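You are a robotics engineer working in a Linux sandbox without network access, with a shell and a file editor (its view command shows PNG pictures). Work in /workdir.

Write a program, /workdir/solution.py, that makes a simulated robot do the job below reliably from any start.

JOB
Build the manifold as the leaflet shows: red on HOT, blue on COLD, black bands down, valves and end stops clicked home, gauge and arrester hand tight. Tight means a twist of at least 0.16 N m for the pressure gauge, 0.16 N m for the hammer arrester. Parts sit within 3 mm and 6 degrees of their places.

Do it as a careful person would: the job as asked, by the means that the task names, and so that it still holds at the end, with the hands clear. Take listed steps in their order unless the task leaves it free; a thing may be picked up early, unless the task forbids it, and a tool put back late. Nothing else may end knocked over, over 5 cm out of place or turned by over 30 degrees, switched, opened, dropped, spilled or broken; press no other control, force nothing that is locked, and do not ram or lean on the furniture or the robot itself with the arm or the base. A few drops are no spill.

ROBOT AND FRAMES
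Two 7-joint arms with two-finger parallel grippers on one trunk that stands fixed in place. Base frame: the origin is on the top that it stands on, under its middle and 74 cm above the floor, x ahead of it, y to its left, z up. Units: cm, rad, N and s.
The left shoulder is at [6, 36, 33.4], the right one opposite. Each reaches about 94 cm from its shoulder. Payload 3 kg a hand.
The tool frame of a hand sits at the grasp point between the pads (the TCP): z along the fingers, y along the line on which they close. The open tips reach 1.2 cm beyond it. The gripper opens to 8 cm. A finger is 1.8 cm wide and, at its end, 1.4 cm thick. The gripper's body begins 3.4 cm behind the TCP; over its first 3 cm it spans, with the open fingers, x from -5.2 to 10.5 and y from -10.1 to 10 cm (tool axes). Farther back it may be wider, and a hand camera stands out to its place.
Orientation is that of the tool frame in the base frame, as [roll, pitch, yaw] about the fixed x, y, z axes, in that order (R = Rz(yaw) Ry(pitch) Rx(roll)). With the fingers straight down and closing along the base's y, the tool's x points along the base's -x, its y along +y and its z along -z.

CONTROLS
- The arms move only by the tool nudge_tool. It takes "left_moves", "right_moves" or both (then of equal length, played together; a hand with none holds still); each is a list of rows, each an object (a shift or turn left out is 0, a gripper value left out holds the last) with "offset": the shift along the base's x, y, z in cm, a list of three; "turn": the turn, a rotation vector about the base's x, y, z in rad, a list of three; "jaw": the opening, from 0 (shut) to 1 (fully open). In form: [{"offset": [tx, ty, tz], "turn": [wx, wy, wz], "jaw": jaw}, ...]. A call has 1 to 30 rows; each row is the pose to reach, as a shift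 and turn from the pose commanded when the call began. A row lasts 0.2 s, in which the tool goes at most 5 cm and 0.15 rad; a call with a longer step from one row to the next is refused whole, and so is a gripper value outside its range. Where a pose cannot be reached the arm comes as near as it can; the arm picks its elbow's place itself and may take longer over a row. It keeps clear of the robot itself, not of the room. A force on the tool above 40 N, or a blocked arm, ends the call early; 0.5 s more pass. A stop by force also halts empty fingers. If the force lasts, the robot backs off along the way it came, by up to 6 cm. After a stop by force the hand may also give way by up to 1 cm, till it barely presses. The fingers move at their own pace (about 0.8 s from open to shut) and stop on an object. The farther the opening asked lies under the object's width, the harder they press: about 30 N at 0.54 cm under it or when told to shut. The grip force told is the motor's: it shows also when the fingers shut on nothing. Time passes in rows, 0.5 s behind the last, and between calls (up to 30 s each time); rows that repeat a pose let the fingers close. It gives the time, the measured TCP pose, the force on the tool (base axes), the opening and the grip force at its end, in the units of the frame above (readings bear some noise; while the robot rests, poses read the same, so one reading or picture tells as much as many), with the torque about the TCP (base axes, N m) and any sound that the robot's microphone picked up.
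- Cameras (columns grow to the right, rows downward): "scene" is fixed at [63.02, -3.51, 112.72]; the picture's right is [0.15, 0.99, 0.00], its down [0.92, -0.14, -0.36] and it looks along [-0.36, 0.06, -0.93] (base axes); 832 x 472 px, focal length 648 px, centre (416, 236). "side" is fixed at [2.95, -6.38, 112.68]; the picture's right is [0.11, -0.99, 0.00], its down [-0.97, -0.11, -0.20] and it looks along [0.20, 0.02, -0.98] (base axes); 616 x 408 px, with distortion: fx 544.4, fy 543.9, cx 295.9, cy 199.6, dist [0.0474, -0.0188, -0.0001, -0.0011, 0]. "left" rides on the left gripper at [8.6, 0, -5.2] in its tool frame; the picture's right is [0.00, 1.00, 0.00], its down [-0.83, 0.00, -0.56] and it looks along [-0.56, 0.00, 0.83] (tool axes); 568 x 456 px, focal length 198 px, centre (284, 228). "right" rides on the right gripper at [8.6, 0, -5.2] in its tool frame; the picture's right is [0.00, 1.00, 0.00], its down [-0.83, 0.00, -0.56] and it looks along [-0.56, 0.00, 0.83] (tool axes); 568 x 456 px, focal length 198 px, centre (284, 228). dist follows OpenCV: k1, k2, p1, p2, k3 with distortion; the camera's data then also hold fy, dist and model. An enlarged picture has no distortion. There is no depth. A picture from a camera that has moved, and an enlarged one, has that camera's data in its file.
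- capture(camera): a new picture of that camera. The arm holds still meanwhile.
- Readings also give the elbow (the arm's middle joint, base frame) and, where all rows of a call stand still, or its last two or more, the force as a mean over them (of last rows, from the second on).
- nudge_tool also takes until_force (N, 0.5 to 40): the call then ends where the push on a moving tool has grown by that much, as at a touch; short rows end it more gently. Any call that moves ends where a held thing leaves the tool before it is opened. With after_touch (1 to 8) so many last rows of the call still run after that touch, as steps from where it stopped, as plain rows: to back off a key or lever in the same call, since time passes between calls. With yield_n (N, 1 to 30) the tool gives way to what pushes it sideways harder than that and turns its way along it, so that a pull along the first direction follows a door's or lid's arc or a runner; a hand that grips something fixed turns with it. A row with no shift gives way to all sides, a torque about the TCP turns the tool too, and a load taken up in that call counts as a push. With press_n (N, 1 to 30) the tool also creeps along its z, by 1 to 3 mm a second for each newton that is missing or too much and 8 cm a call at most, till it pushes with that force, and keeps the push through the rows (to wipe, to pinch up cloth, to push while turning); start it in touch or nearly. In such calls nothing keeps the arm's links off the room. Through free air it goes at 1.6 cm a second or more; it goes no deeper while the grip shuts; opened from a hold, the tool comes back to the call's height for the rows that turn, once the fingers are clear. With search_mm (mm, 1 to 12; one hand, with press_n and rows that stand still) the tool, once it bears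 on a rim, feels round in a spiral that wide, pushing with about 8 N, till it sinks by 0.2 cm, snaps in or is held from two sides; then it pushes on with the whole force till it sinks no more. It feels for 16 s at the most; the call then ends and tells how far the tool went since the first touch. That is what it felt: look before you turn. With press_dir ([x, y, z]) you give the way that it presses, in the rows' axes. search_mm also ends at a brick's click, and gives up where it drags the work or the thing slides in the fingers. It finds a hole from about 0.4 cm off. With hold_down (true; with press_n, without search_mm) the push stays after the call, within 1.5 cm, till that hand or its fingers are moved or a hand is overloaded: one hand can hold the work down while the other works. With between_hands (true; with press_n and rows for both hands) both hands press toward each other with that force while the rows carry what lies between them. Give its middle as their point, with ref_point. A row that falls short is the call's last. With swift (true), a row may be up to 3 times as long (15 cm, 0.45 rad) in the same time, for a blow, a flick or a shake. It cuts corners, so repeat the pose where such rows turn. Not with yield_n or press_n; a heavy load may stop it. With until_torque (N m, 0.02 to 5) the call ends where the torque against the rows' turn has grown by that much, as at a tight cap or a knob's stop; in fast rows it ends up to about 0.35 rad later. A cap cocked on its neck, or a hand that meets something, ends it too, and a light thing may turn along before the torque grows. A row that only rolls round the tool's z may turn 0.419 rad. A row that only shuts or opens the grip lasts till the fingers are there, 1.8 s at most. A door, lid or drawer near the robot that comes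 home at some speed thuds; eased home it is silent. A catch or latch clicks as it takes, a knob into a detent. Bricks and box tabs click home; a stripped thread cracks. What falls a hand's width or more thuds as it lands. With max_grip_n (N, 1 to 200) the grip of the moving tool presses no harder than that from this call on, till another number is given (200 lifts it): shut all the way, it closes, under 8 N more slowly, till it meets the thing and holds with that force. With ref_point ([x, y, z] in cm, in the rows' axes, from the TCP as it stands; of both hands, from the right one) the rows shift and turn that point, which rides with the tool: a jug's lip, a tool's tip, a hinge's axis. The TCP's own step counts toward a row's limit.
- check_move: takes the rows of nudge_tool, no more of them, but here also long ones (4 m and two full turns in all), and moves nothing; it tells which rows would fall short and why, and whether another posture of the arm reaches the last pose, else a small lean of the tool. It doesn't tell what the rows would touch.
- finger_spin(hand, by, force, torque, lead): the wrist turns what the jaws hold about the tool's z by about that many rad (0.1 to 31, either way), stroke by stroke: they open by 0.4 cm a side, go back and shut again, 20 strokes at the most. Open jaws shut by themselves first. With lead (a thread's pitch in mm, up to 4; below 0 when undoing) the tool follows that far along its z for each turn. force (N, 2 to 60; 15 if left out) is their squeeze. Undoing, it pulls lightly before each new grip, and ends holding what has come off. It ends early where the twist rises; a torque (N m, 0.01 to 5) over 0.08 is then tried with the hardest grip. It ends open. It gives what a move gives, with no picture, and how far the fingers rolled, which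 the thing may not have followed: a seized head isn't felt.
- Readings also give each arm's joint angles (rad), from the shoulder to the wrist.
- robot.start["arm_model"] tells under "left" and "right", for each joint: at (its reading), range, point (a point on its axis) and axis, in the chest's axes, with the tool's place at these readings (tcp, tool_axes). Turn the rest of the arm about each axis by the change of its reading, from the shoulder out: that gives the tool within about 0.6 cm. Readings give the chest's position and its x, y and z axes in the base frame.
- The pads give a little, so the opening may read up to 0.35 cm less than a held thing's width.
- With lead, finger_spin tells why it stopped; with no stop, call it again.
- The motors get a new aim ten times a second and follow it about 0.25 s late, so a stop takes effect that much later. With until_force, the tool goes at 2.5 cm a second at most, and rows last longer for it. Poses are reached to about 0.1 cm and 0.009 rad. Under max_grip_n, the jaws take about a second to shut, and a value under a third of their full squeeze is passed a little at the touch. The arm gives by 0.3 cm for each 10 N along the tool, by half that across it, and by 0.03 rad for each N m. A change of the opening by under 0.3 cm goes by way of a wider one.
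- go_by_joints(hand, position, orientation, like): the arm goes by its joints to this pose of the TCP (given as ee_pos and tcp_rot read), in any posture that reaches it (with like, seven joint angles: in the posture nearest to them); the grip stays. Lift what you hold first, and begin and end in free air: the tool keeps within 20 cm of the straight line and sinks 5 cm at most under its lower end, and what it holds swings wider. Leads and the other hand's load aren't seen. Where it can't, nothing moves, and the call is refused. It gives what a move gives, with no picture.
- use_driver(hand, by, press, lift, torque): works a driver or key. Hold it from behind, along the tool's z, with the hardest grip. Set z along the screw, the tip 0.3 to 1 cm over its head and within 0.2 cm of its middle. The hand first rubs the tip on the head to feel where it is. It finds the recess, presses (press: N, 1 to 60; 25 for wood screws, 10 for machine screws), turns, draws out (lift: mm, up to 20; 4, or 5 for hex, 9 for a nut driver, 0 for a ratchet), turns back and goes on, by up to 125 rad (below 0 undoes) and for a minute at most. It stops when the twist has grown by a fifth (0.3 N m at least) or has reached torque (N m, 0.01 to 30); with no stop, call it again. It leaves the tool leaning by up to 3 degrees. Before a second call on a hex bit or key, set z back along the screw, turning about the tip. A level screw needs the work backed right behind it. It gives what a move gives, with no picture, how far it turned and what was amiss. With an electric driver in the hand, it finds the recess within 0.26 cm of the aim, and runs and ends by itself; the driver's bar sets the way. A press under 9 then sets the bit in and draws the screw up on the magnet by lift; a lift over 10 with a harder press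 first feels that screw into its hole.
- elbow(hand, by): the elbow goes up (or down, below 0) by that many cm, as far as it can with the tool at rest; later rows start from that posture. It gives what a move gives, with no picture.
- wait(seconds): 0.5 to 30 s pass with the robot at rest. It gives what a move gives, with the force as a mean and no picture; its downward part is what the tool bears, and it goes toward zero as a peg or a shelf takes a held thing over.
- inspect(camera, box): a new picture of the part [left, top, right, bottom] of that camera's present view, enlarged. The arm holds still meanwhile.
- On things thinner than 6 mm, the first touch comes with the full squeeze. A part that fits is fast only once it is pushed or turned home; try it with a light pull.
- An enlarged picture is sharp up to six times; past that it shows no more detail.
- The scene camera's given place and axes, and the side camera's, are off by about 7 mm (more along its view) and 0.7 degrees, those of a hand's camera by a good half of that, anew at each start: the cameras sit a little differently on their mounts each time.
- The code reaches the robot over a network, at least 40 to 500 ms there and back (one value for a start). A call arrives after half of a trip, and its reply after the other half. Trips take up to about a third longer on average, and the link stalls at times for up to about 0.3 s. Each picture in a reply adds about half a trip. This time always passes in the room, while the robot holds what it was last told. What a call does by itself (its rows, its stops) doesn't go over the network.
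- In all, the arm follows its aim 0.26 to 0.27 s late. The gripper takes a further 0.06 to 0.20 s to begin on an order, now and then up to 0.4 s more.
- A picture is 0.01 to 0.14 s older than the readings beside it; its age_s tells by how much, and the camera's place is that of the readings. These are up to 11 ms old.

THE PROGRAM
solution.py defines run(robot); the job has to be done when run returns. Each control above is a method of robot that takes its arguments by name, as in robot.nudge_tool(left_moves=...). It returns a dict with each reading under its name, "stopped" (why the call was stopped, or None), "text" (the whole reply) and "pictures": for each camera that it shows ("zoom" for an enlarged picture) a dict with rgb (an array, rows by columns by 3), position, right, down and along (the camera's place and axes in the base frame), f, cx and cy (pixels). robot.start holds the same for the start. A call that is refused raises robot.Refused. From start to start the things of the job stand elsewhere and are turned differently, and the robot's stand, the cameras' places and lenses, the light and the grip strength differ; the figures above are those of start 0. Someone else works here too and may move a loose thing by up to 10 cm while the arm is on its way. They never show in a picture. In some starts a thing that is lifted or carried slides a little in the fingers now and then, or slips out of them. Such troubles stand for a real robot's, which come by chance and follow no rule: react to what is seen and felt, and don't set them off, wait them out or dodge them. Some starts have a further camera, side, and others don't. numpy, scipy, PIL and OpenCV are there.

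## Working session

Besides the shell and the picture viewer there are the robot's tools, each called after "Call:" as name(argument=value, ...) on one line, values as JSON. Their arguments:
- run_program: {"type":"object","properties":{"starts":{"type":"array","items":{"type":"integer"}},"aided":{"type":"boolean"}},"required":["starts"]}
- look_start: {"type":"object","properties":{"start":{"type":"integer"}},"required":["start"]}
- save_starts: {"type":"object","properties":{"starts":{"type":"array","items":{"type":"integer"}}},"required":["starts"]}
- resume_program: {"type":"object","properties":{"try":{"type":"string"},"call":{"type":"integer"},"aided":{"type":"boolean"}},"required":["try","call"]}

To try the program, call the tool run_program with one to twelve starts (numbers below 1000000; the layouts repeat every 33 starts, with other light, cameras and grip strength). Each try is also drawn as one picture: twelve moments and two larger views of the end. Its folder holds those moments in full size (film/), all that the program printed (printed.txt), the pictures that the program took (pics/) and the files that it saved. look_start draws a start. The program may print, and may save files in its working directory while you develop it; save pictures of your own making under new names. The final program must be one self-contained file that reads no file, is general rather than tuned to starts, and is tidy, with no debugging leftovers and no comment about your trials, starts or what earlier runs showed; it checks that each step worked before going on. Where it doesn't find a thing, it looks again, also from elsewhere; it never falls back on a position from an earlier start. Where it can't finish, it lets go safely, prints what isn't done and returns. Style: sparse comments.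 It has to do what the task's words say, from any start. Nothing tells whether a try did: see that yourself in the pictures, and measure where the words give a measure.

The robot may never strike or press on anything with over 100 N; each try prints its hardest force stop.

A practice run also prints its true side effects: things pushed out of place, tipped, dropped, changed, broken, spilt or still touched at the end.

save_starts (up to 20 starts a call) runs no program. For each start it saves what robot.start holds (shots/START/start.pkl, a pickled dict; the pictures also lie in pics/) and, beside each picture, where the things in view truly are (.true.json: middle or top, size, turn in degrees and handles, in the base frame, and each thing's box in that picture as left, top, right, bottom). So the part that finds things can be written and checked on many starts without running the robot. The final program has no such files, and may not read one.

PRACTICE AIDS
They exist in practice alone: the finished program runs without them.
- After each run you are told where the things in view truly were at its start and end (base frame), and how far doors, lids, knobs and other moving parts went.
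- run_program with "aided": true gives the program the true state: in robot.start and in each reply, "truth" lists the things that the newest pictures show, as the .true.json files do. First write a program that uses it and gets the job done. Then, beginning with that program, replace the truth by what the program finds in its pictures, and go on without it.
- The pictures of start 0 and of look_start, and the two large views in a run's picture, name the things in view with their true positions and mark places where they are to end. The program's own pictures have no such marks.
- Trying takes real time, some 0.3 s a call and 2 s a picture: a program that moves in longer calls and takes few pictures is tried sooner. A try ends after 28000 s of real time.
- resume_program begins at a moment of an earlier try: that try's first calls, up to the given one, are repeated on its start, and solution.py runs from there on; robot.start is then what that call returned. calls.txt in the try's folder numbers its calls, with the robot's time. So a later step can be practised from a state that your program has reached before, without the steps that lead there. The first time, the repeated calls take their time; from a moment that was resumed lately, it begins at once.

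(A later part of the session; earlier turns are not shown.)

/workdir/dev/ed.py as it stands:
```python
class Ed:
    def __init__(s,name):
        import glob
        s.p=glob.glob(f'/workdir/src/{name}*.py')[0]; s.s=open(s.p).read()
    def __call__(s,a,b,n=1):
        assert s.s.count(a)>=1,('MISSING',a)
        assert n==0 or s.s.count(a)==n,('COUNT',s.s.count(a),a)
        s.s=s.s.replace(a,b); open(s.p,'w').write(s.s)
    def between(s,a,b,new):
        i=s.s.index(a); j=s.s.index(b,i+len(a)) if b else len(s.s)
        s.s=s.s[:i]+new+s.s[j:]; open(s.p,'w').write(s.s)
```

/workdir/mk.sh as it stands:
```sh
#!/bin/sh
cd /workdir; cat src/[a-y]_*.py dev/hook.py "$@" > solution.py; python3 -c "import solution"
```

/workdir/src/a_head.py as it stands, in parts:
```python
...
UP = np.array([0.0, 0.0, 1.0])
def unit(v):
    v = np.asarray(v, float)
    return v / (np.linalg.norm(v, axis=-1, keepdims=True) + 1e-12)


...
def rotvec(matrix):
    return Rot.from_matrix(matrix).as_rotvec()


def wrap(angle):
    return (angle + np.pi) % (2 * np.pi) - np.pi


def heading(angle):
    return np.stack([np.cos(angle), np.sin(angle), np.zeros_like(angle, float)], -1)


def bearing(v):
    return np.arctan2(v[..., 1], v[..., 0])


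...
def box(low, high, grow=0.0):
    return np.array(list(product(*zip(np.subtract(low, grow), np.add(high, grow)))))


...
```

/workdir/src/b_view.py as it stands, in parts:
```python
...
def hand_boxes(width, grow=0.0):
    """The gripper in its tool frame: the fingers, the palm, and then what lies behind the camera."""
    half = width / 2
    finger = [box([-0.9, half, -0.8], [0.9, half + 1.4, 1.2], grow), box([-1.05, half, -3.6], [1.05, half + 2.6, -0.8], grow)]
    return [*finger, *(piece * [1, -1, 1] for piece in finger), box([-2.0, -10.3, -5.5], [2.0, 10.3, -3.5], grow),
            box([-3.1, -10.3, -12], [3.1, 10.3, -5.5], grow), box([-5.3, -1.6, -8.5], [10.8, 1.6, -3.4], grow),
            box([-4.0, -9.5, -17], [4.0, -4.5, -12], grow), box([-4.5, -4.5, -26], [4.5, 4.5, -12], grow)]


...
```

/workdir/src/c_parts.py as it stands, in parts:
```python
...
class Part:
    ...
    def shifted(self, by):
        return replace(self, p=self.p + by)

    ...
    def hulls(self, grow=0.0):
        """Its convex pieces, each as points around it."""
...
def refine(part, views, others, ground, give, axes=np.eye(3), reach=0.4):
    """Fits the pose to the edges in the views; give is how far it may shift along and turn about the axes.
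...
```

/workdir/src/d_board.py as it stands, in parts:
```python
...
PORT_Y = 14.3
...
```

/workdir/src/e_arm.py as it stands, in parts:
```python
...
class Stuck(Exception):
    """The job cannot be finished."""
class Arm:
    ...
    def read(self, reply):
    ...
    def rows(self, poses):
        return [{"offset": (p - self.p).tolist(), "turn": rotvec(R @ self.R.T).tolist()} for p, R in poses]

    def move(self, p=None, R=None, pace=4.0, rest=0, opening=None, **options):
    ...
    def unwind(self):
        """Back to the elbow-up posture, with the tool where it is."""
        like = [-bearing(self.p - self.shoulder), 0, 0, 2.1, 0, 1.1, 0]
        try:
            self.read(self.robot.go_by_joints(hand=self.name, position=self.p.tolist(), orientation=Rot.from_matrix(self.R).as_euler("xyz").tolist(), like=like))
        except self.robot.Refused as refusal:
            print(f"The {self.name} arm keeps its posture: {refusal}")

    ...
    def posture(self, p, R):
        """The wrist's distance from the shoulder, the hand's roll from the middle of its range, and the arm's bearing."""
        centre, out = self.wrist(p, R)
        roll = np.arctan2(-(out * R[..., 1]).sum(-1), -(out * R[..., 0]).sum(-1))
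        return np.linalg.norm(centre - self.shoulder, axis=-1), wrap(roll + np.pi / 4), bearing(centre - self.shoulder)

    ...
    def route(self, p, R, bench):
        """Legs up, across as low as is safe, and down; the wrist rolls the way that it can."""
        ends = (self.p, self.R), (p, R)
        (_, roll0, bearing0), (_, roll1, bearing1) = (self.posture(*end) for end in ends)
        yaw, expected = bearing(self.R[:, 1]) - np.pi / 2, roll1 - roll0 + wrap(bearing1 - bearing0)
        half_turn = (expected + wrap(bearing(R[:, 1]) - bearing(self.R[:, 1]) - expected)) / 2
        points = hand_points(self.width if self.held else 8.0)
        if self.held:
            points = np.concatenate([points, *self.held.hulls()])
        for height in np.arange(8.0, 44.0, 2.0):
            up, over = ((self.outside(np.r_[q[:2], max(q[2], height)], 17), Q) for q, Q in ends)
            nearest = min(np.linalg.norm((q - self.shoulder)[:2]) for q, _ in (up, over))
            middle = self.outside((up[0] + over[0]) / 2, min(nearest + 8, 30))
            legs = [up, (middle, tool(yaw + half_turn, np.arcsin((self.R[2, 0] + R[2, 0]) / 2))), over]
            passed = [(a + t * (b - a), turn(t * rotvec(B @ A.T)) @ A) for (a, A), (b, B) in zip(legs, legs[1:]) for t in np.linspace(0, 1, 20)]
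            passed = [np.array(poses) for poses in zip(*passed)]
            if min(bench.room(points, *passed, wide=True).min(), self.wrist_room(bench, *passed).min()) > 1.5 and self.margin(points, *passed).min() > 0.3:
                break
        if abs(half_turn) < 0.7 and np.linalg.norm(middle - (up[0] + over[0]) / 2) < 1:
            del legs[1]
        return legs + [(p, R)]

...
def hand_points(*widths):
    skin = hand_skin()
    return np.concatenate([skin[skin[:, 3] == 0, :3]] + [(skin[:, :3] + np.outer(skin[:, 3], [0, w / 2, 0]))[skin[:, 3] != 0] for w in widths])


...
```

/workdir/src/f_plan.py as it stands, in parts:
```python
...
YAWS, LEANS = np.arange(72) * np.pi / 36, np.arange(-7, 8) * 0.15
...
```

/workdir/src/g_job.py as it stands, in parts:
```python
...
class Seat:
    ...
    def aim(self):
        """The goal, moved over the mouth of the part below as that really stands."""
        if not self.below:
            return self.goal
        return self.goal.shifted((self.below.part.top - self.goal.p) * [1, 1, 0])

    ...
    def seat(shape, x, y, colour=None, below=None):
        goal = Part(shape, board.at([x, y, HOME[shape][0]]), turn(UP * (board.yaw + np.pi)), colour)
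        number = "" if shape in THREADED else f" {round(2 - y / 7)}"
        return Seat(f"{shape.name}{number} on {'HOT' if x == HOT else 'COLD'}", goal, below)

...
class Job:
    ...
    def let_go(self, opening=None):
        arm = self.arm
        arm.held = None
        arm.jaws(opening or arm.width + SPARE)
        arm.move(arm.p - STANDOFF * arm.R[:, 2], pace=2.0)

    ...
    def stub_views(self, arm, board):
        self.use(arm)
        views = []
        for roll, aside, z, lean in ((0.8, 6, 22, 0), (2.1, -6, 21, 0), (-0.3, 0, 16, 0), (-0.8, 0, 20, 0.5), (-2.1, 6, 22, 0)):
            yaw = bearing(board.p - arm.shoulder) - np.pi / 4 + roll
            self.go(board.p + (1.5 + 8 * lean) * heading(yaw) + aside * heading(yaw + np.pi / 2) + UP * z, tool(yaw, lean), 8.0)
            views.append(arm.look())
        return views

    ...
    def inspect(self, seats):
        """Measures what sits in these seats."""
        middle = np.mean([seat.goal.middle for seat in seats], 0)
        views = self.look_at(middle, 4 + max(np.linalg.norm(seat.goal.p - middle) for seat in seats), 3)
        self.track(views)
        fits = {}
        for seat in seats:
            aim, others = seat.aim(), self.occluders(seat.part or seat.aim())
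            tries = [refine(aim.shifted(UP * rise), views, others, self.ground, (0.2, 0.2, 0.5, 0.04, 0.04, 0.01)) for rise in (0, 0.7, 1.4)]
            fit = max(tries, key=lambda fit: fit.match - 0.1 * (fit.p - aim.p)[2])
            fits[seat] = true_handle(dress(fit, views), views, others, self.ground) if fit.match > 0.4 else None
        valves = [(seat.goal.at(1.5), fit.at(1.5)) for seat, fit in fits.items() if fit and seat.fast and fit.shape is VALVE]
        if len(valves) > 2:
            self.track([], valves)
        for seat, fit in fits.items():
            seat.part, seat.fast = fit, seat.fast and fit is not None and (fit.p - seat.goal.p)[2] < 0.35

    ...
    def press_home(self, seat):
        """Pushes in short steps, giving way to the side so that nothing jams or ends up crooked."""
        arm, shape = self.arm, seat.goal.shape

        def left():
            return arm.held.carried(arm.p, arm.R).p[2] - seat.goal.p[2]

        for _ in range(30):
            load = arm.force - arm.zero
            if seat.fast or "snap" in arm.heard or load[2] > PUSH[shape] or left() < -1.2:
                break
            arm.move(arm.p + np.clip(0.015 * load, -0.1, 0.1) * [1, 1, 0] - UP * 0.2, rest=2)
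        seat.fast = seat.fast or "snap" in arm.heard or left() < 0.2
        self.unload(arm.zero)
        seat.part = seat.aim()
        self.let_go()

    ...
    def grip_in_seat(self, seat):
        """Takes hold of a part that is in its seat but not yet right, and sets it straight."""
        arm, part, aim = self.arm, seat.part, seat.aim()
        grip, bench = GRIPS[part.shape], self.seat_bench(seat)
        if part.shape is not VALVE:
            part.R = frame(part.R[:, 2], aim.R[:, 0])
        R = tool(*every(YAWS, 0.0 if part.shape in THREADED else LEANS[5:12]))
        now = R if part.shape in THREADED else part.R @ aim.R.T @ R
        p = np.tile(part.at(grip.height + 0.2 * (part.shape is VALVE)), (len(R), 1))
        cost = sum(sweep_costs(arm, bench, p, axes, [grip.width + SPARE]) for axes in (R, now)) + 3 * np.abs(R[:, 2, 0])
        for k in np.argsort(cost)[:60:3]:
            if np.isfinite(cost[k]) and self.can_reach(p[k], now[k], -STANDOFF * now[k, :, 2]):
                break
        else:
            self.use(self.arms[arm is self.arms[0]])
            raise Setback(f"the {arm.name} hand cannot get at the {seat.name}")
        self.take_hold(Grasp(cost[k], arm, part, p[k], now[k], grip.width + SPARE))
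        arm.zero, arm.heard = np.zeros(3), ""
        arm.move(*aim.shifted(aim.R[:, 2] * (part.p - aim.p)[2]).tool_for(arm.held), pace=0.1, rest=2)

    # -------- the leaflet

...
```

```bash
cd /workdir
cat > /tmp/e1.py <<'EOF'
exec(open('/workdir/dev/ed.py').read())
e=Ed('e_')
e("wrap(roll + np.pi / 4)","wrap(roll + self.side * np.pi / 4)")
e("points = hand_points(self.width if self.held else 8.0)\n        if self.held:\n            points = np.concatenate([points, *self.held.hulls()])",
  "points = np.concatenate([hand_points(self.width), *self.held.hulls()]) if self.held else hand_points(0.0, 4.0, 8.0)")
e('''        return [{"offset": (p - self.p).tolist(), "turn": rotvec(R @ self.R.T).tolist()} for p, R in poses]
''','''        rows, last = [], np.zeros(3)
        for p, R in poses:
            short = rotvec(R @ self.R.T)
            last = min(short, short - 2 * np.pi * unit(short), key=lambda way: np.linalg.norm(way - last))
            rows.append({"offset": (p - self.p).tolist(), "turn": last.tolist()})
        return rows
''')
e("like = [-bearing(self.p - self.shoulder), 0,","like = [-self.side * bearing(self.p - self.shoulder), 0,")
e=Ed('b_')
e("box([-4.0, -9.5, -17], [4.0, -4.5, -12], grow)","box([-4.0, -9.5, -17], [4.0, 9.5, -12], grow)")
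e=Ed('g_')
e("- np.pi / 4 + roll","+ arm.side * (roll - np.pi / 4)")
e('''            tries = [refine(aim.shifted(UP * rise), views, others, self.ground, (0.2, 0.2, 0.5, 0.04, 0.04, 0.01)) for rise in (0, 0.7, 1.4)]
            fit = max(tries, key=lambda fit: fit.match - 0.1 * (fit.p - aim.p)[2])
''','''            fit = replace(aim, match=0.0)
            for shift in (*np.outer([0, 0.7, 1.4], UP), *0.7 * heading(YAWS[::12]), *1.4 * heading(YAWS[::8])):
                if fit.match < 0.7:
                    other = refine(aim.shifted(shift), views, others, self.ground, (0.2, 0.2, 0.5, 0.05, 0.05, 0.01))
                    fit = max(fit, other, key=lambda fit: fit.match - 0.08 * np.linalg.norm(fit.p - aim.p))
''')
e("        arm, part, aim = self.arm, seat.part, seat.aim()\n","        arm, part, aim = self.arm, seat.part, seat.goal if seat.fast else seat.aim()\n")
e("pace=0.1, rest=2)\n\n    # -------- the leaflet","pace=0.1, rest=2, until_force=10)\n\n    # -------- the leaflet")
e("        seat.part = seat.aim()\n        self.let_go()","        seat.part = seat.aim()\n        self.let_go()")
EOF
python3 /tmp/e1.py; cat dev/t_ref.py dev/t_det.py; grep -v joints runs/024_start9/printed.txt | cut -c1-250 | head -20
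```

```text
exec(open('dev/lib.py').read())
res={}
for s in [int(a) for a in sys.argv[1:]] or ST:
    d,cams,vs,b=load(s); t=time.time()
    S=Search(vs,b.hulls()); sd=S.seeds((2,-47),(64,b.p[1]+49)); sd=[p for p in sd if not(p[0]-b.p[0]>19.4 and -16<p[1]-b.p[1]<27) and np.hypot(p[0]-6,abs(p[1])-36)>8.5 and np.hypot(p[0],p[1])>7]
    fs=S.parts(sd); t1=time.time()
    print(s,len(sd),'%.1f'%(t1-t),[sum(p.shape is sh for p in fs) for sh in SHAPES],end=' ')
    for f in fs:
        if f.match<.55 or not f.upright: print('|',f.shape.name[:3],f.p.round(1),'' if f.upright else f.R[:,2].round(2),'%.2f'%(f.match),end='')
    print()
    for tr in d['truth']:
        c=np.array(tr['centre'],float)
        if 'valve' in tr['name']: c-=0.5*heading(np.radians(tr['yaw']-90))
        f=min(fs,key=lambda p:np.linalg.norm(p.middle-c)); dy=np.degrees(wrap(bearing(f.R[:,0])-np.radians(tr['yaw']-90))) if f.shape is VALVE else 0
        if np.linalg.norm(f.middle-c)>1 or {RED:'red',BLUE:'blue',None:''}[f.colour] not in tr['name']: print('  MISS',tr['name'],c); continue
        res.setdefault(f.shape.name,[]).append(np.r_[f.middle-c,dy,f.match])
    pickle.dump([(f.shape.name,f.p,f.R,f.colour,f.match) for f in fs],open(f'dev/parts{s}.pkl','wb'))
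for k,v in res.items(): v=np.array(v); print(k,v.mean(0),v.std(0),abs(v[:,:4]).max(0),v[:,4].min())
exec(open('dev/lib.py').read())
def draw(v,parts,extra=()):
    im=v.rgb.copy()
    for hs,c in [(p.hulls(),(0,255,0)) for p in parts]+[(extra,(255,0,255))]:
        cs,_=cv2.findContours(cover(v,hs).astype(np.uint8),cv2.RETR_LIST,cv2.CHAIN_APPROX_NONE); cv2.drawContours(im,cs,-1,c,1)
    return im
if __name__=='__main__':
  for s in [int(a) for a in sys.argv[1:]] or ST:
    d,cams,vs,b=load(s); t=time.time()
    S=Search(vs,b.hulls()); sd=S.seeds((2,-47),(64,b.p[1]+49)); sd=[p for p in sd if not(p[0]-b.p[0]>19.4 and -16<p[1]-b.p[1]<27) and np.hypot(p[0]-6,abs(p[1])-36)>8.5 and np.hypot(p[0],p[1])>6]
    t1=time.time(); ps=S.parts(sd)
    print(s,len(sd),'%.1f %.1f'%(t1-t,time.time()-t1),{sh.name:sum(p.shape is sh for p in ps) for sh in SHAPES},'minmatch',{sh.name[:3]:round(min([p.match for p in ps if p.shape is sh]+[9]),2) for sh in SHAPES}.__repr__().replace('np.float64',''))
    for tr in d['truth']:
        c=np.array(tr['centre'],float)
        if 'valve' in tr['name']: c-=0.5*heading(np.radians(tr['yaw']-90))
        p=min(ps,key=lambda p:np.linalg.norm(p.middle-c)); e=p.middle-c
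        dy=np.degrees(wrap(bearing(p.R[:,0])-np.radians(tr['yaw']-90))) if p.shape is VALVE else 0
        if np.linalg.norm(e)>.35 or abs(dy)>6 or p.shape.name not in tr['name'] or {RED:'red',BLUE:'blue',None:''}[p.colour] not in tr['name'] or p.upright!=(tr['tilt']==0): print('   BAD',tr['name'],c,e,round(dy),p.shape.name,p.colour,p.R[:,2])
    for p in ps:
        if not p.upright or p.match<.45: print('   ?',p.shape.name,p.middle.round(1),p.R[:,2].round(2),round(p.match,2))
  z=[draw(v,ps,b.hulls()) for v in vs if v.tag=='zone']+[draw(vs[1],ps,b.hulls())]
  z=[cv2.resize(i,(568,456)) for i in z]
  cv2.imwrite('v/a.png',np.vstack([np.hstack(z[i:i+3]) for i in(0,3,6,9)])[:,:,::-1])
[43 75 51] board 32.50,-1.50,0.00 0.0007 0.07,-0.11,0.07,-0.12,0.69,-0.17 0.32,-0.10,-0.46,0.39,-0.05,-0.34
[54 91 62]   cannot follow right 42.52,-27.49,24.00 y2.79 l0.00
[79 128 86]   cannot follow right 49.51,-4.48,28.00 y-0.35 l0.00
[91 144 96]   cannot follow left 45.48,30.51,24.00 y2.44 l0.00
[100 154 103]   cannot follow left 22.48,47.50,28.00 y1.40 l0.45
[106 162 118] search 32.50,-1.50,0.00 60 views 0 23 [1, 1, 6, 6, 6] missing []
[108 178 127] GRASP left gau(47.16,27.80,0.90 m0.73) y-0.09 l0.00 cost 1.1 open 6.2
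[111 184 131]   heard thud
gauge on COLD: the gauge is not where it was
[126 201 144] search 47.13,27.81,2.00 14 views 24 3 [1, 1, 6, 6, 6] gau(47.53,31.04,2.35 ax 0.99,-0.12,0.02 m0.66) arr(39.38,33.44,0.90 m0.70) missing []
[143 227 161]    left hand out of reach, approached as far as the arm can row 10 (row 10: joint 3, 7 at its end (1 is at the shoulder); short by 0.2 cm and 0.07 rad)
[144 228 162]    left hand out of reach, approached as far as the arm can row 1 (row 1: joint 3, 7 at its end (1 is at the shoulder); short by 0.3 cm and 0.105 rad)
gauge on COLD: the left arm fell short
[194 302 213]   cannot follow right 24.52,-47.50,28.00 y-1.40 l0.45
[203 315 229] search 32.50,-1.50,0.00 60 views 30 12 [1, 1, 6, 6, 6] gau(47.63,31.07,2.38 ax 0.99,-0.13,0.05 m0.60) missing []
Stopped: no gauge is in sight and in reach
Not done: gauge on COLD, arrester on HOT, valve 1 on HOT, valve 2 on HOT, valve 3 on HOT, valve 1 on COLD, valve 2 on COLD, valve 3 on COLD, riser 1 on HOT, riser 2 on HOT, riser 3 on HOT, riser 1 on COLD, riser 2 on COLD, riser 3 on COLD, end stop 1
[205 330 236] end
```

```bash
cd /workdir; cat > dev/only_survey.py <<'EOF'

def _stop(self): raise Stuck('survey only')
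Job.bring_out = _stop
Job.finish = lambda self: None
_print = print
def print(*a):
    if not str(a[0]).startswith(('Not done', 'Stopped: survey')): _print(*a)
EOF
./mk.sh dev/only_survey.py
```

```text
(no output)
```

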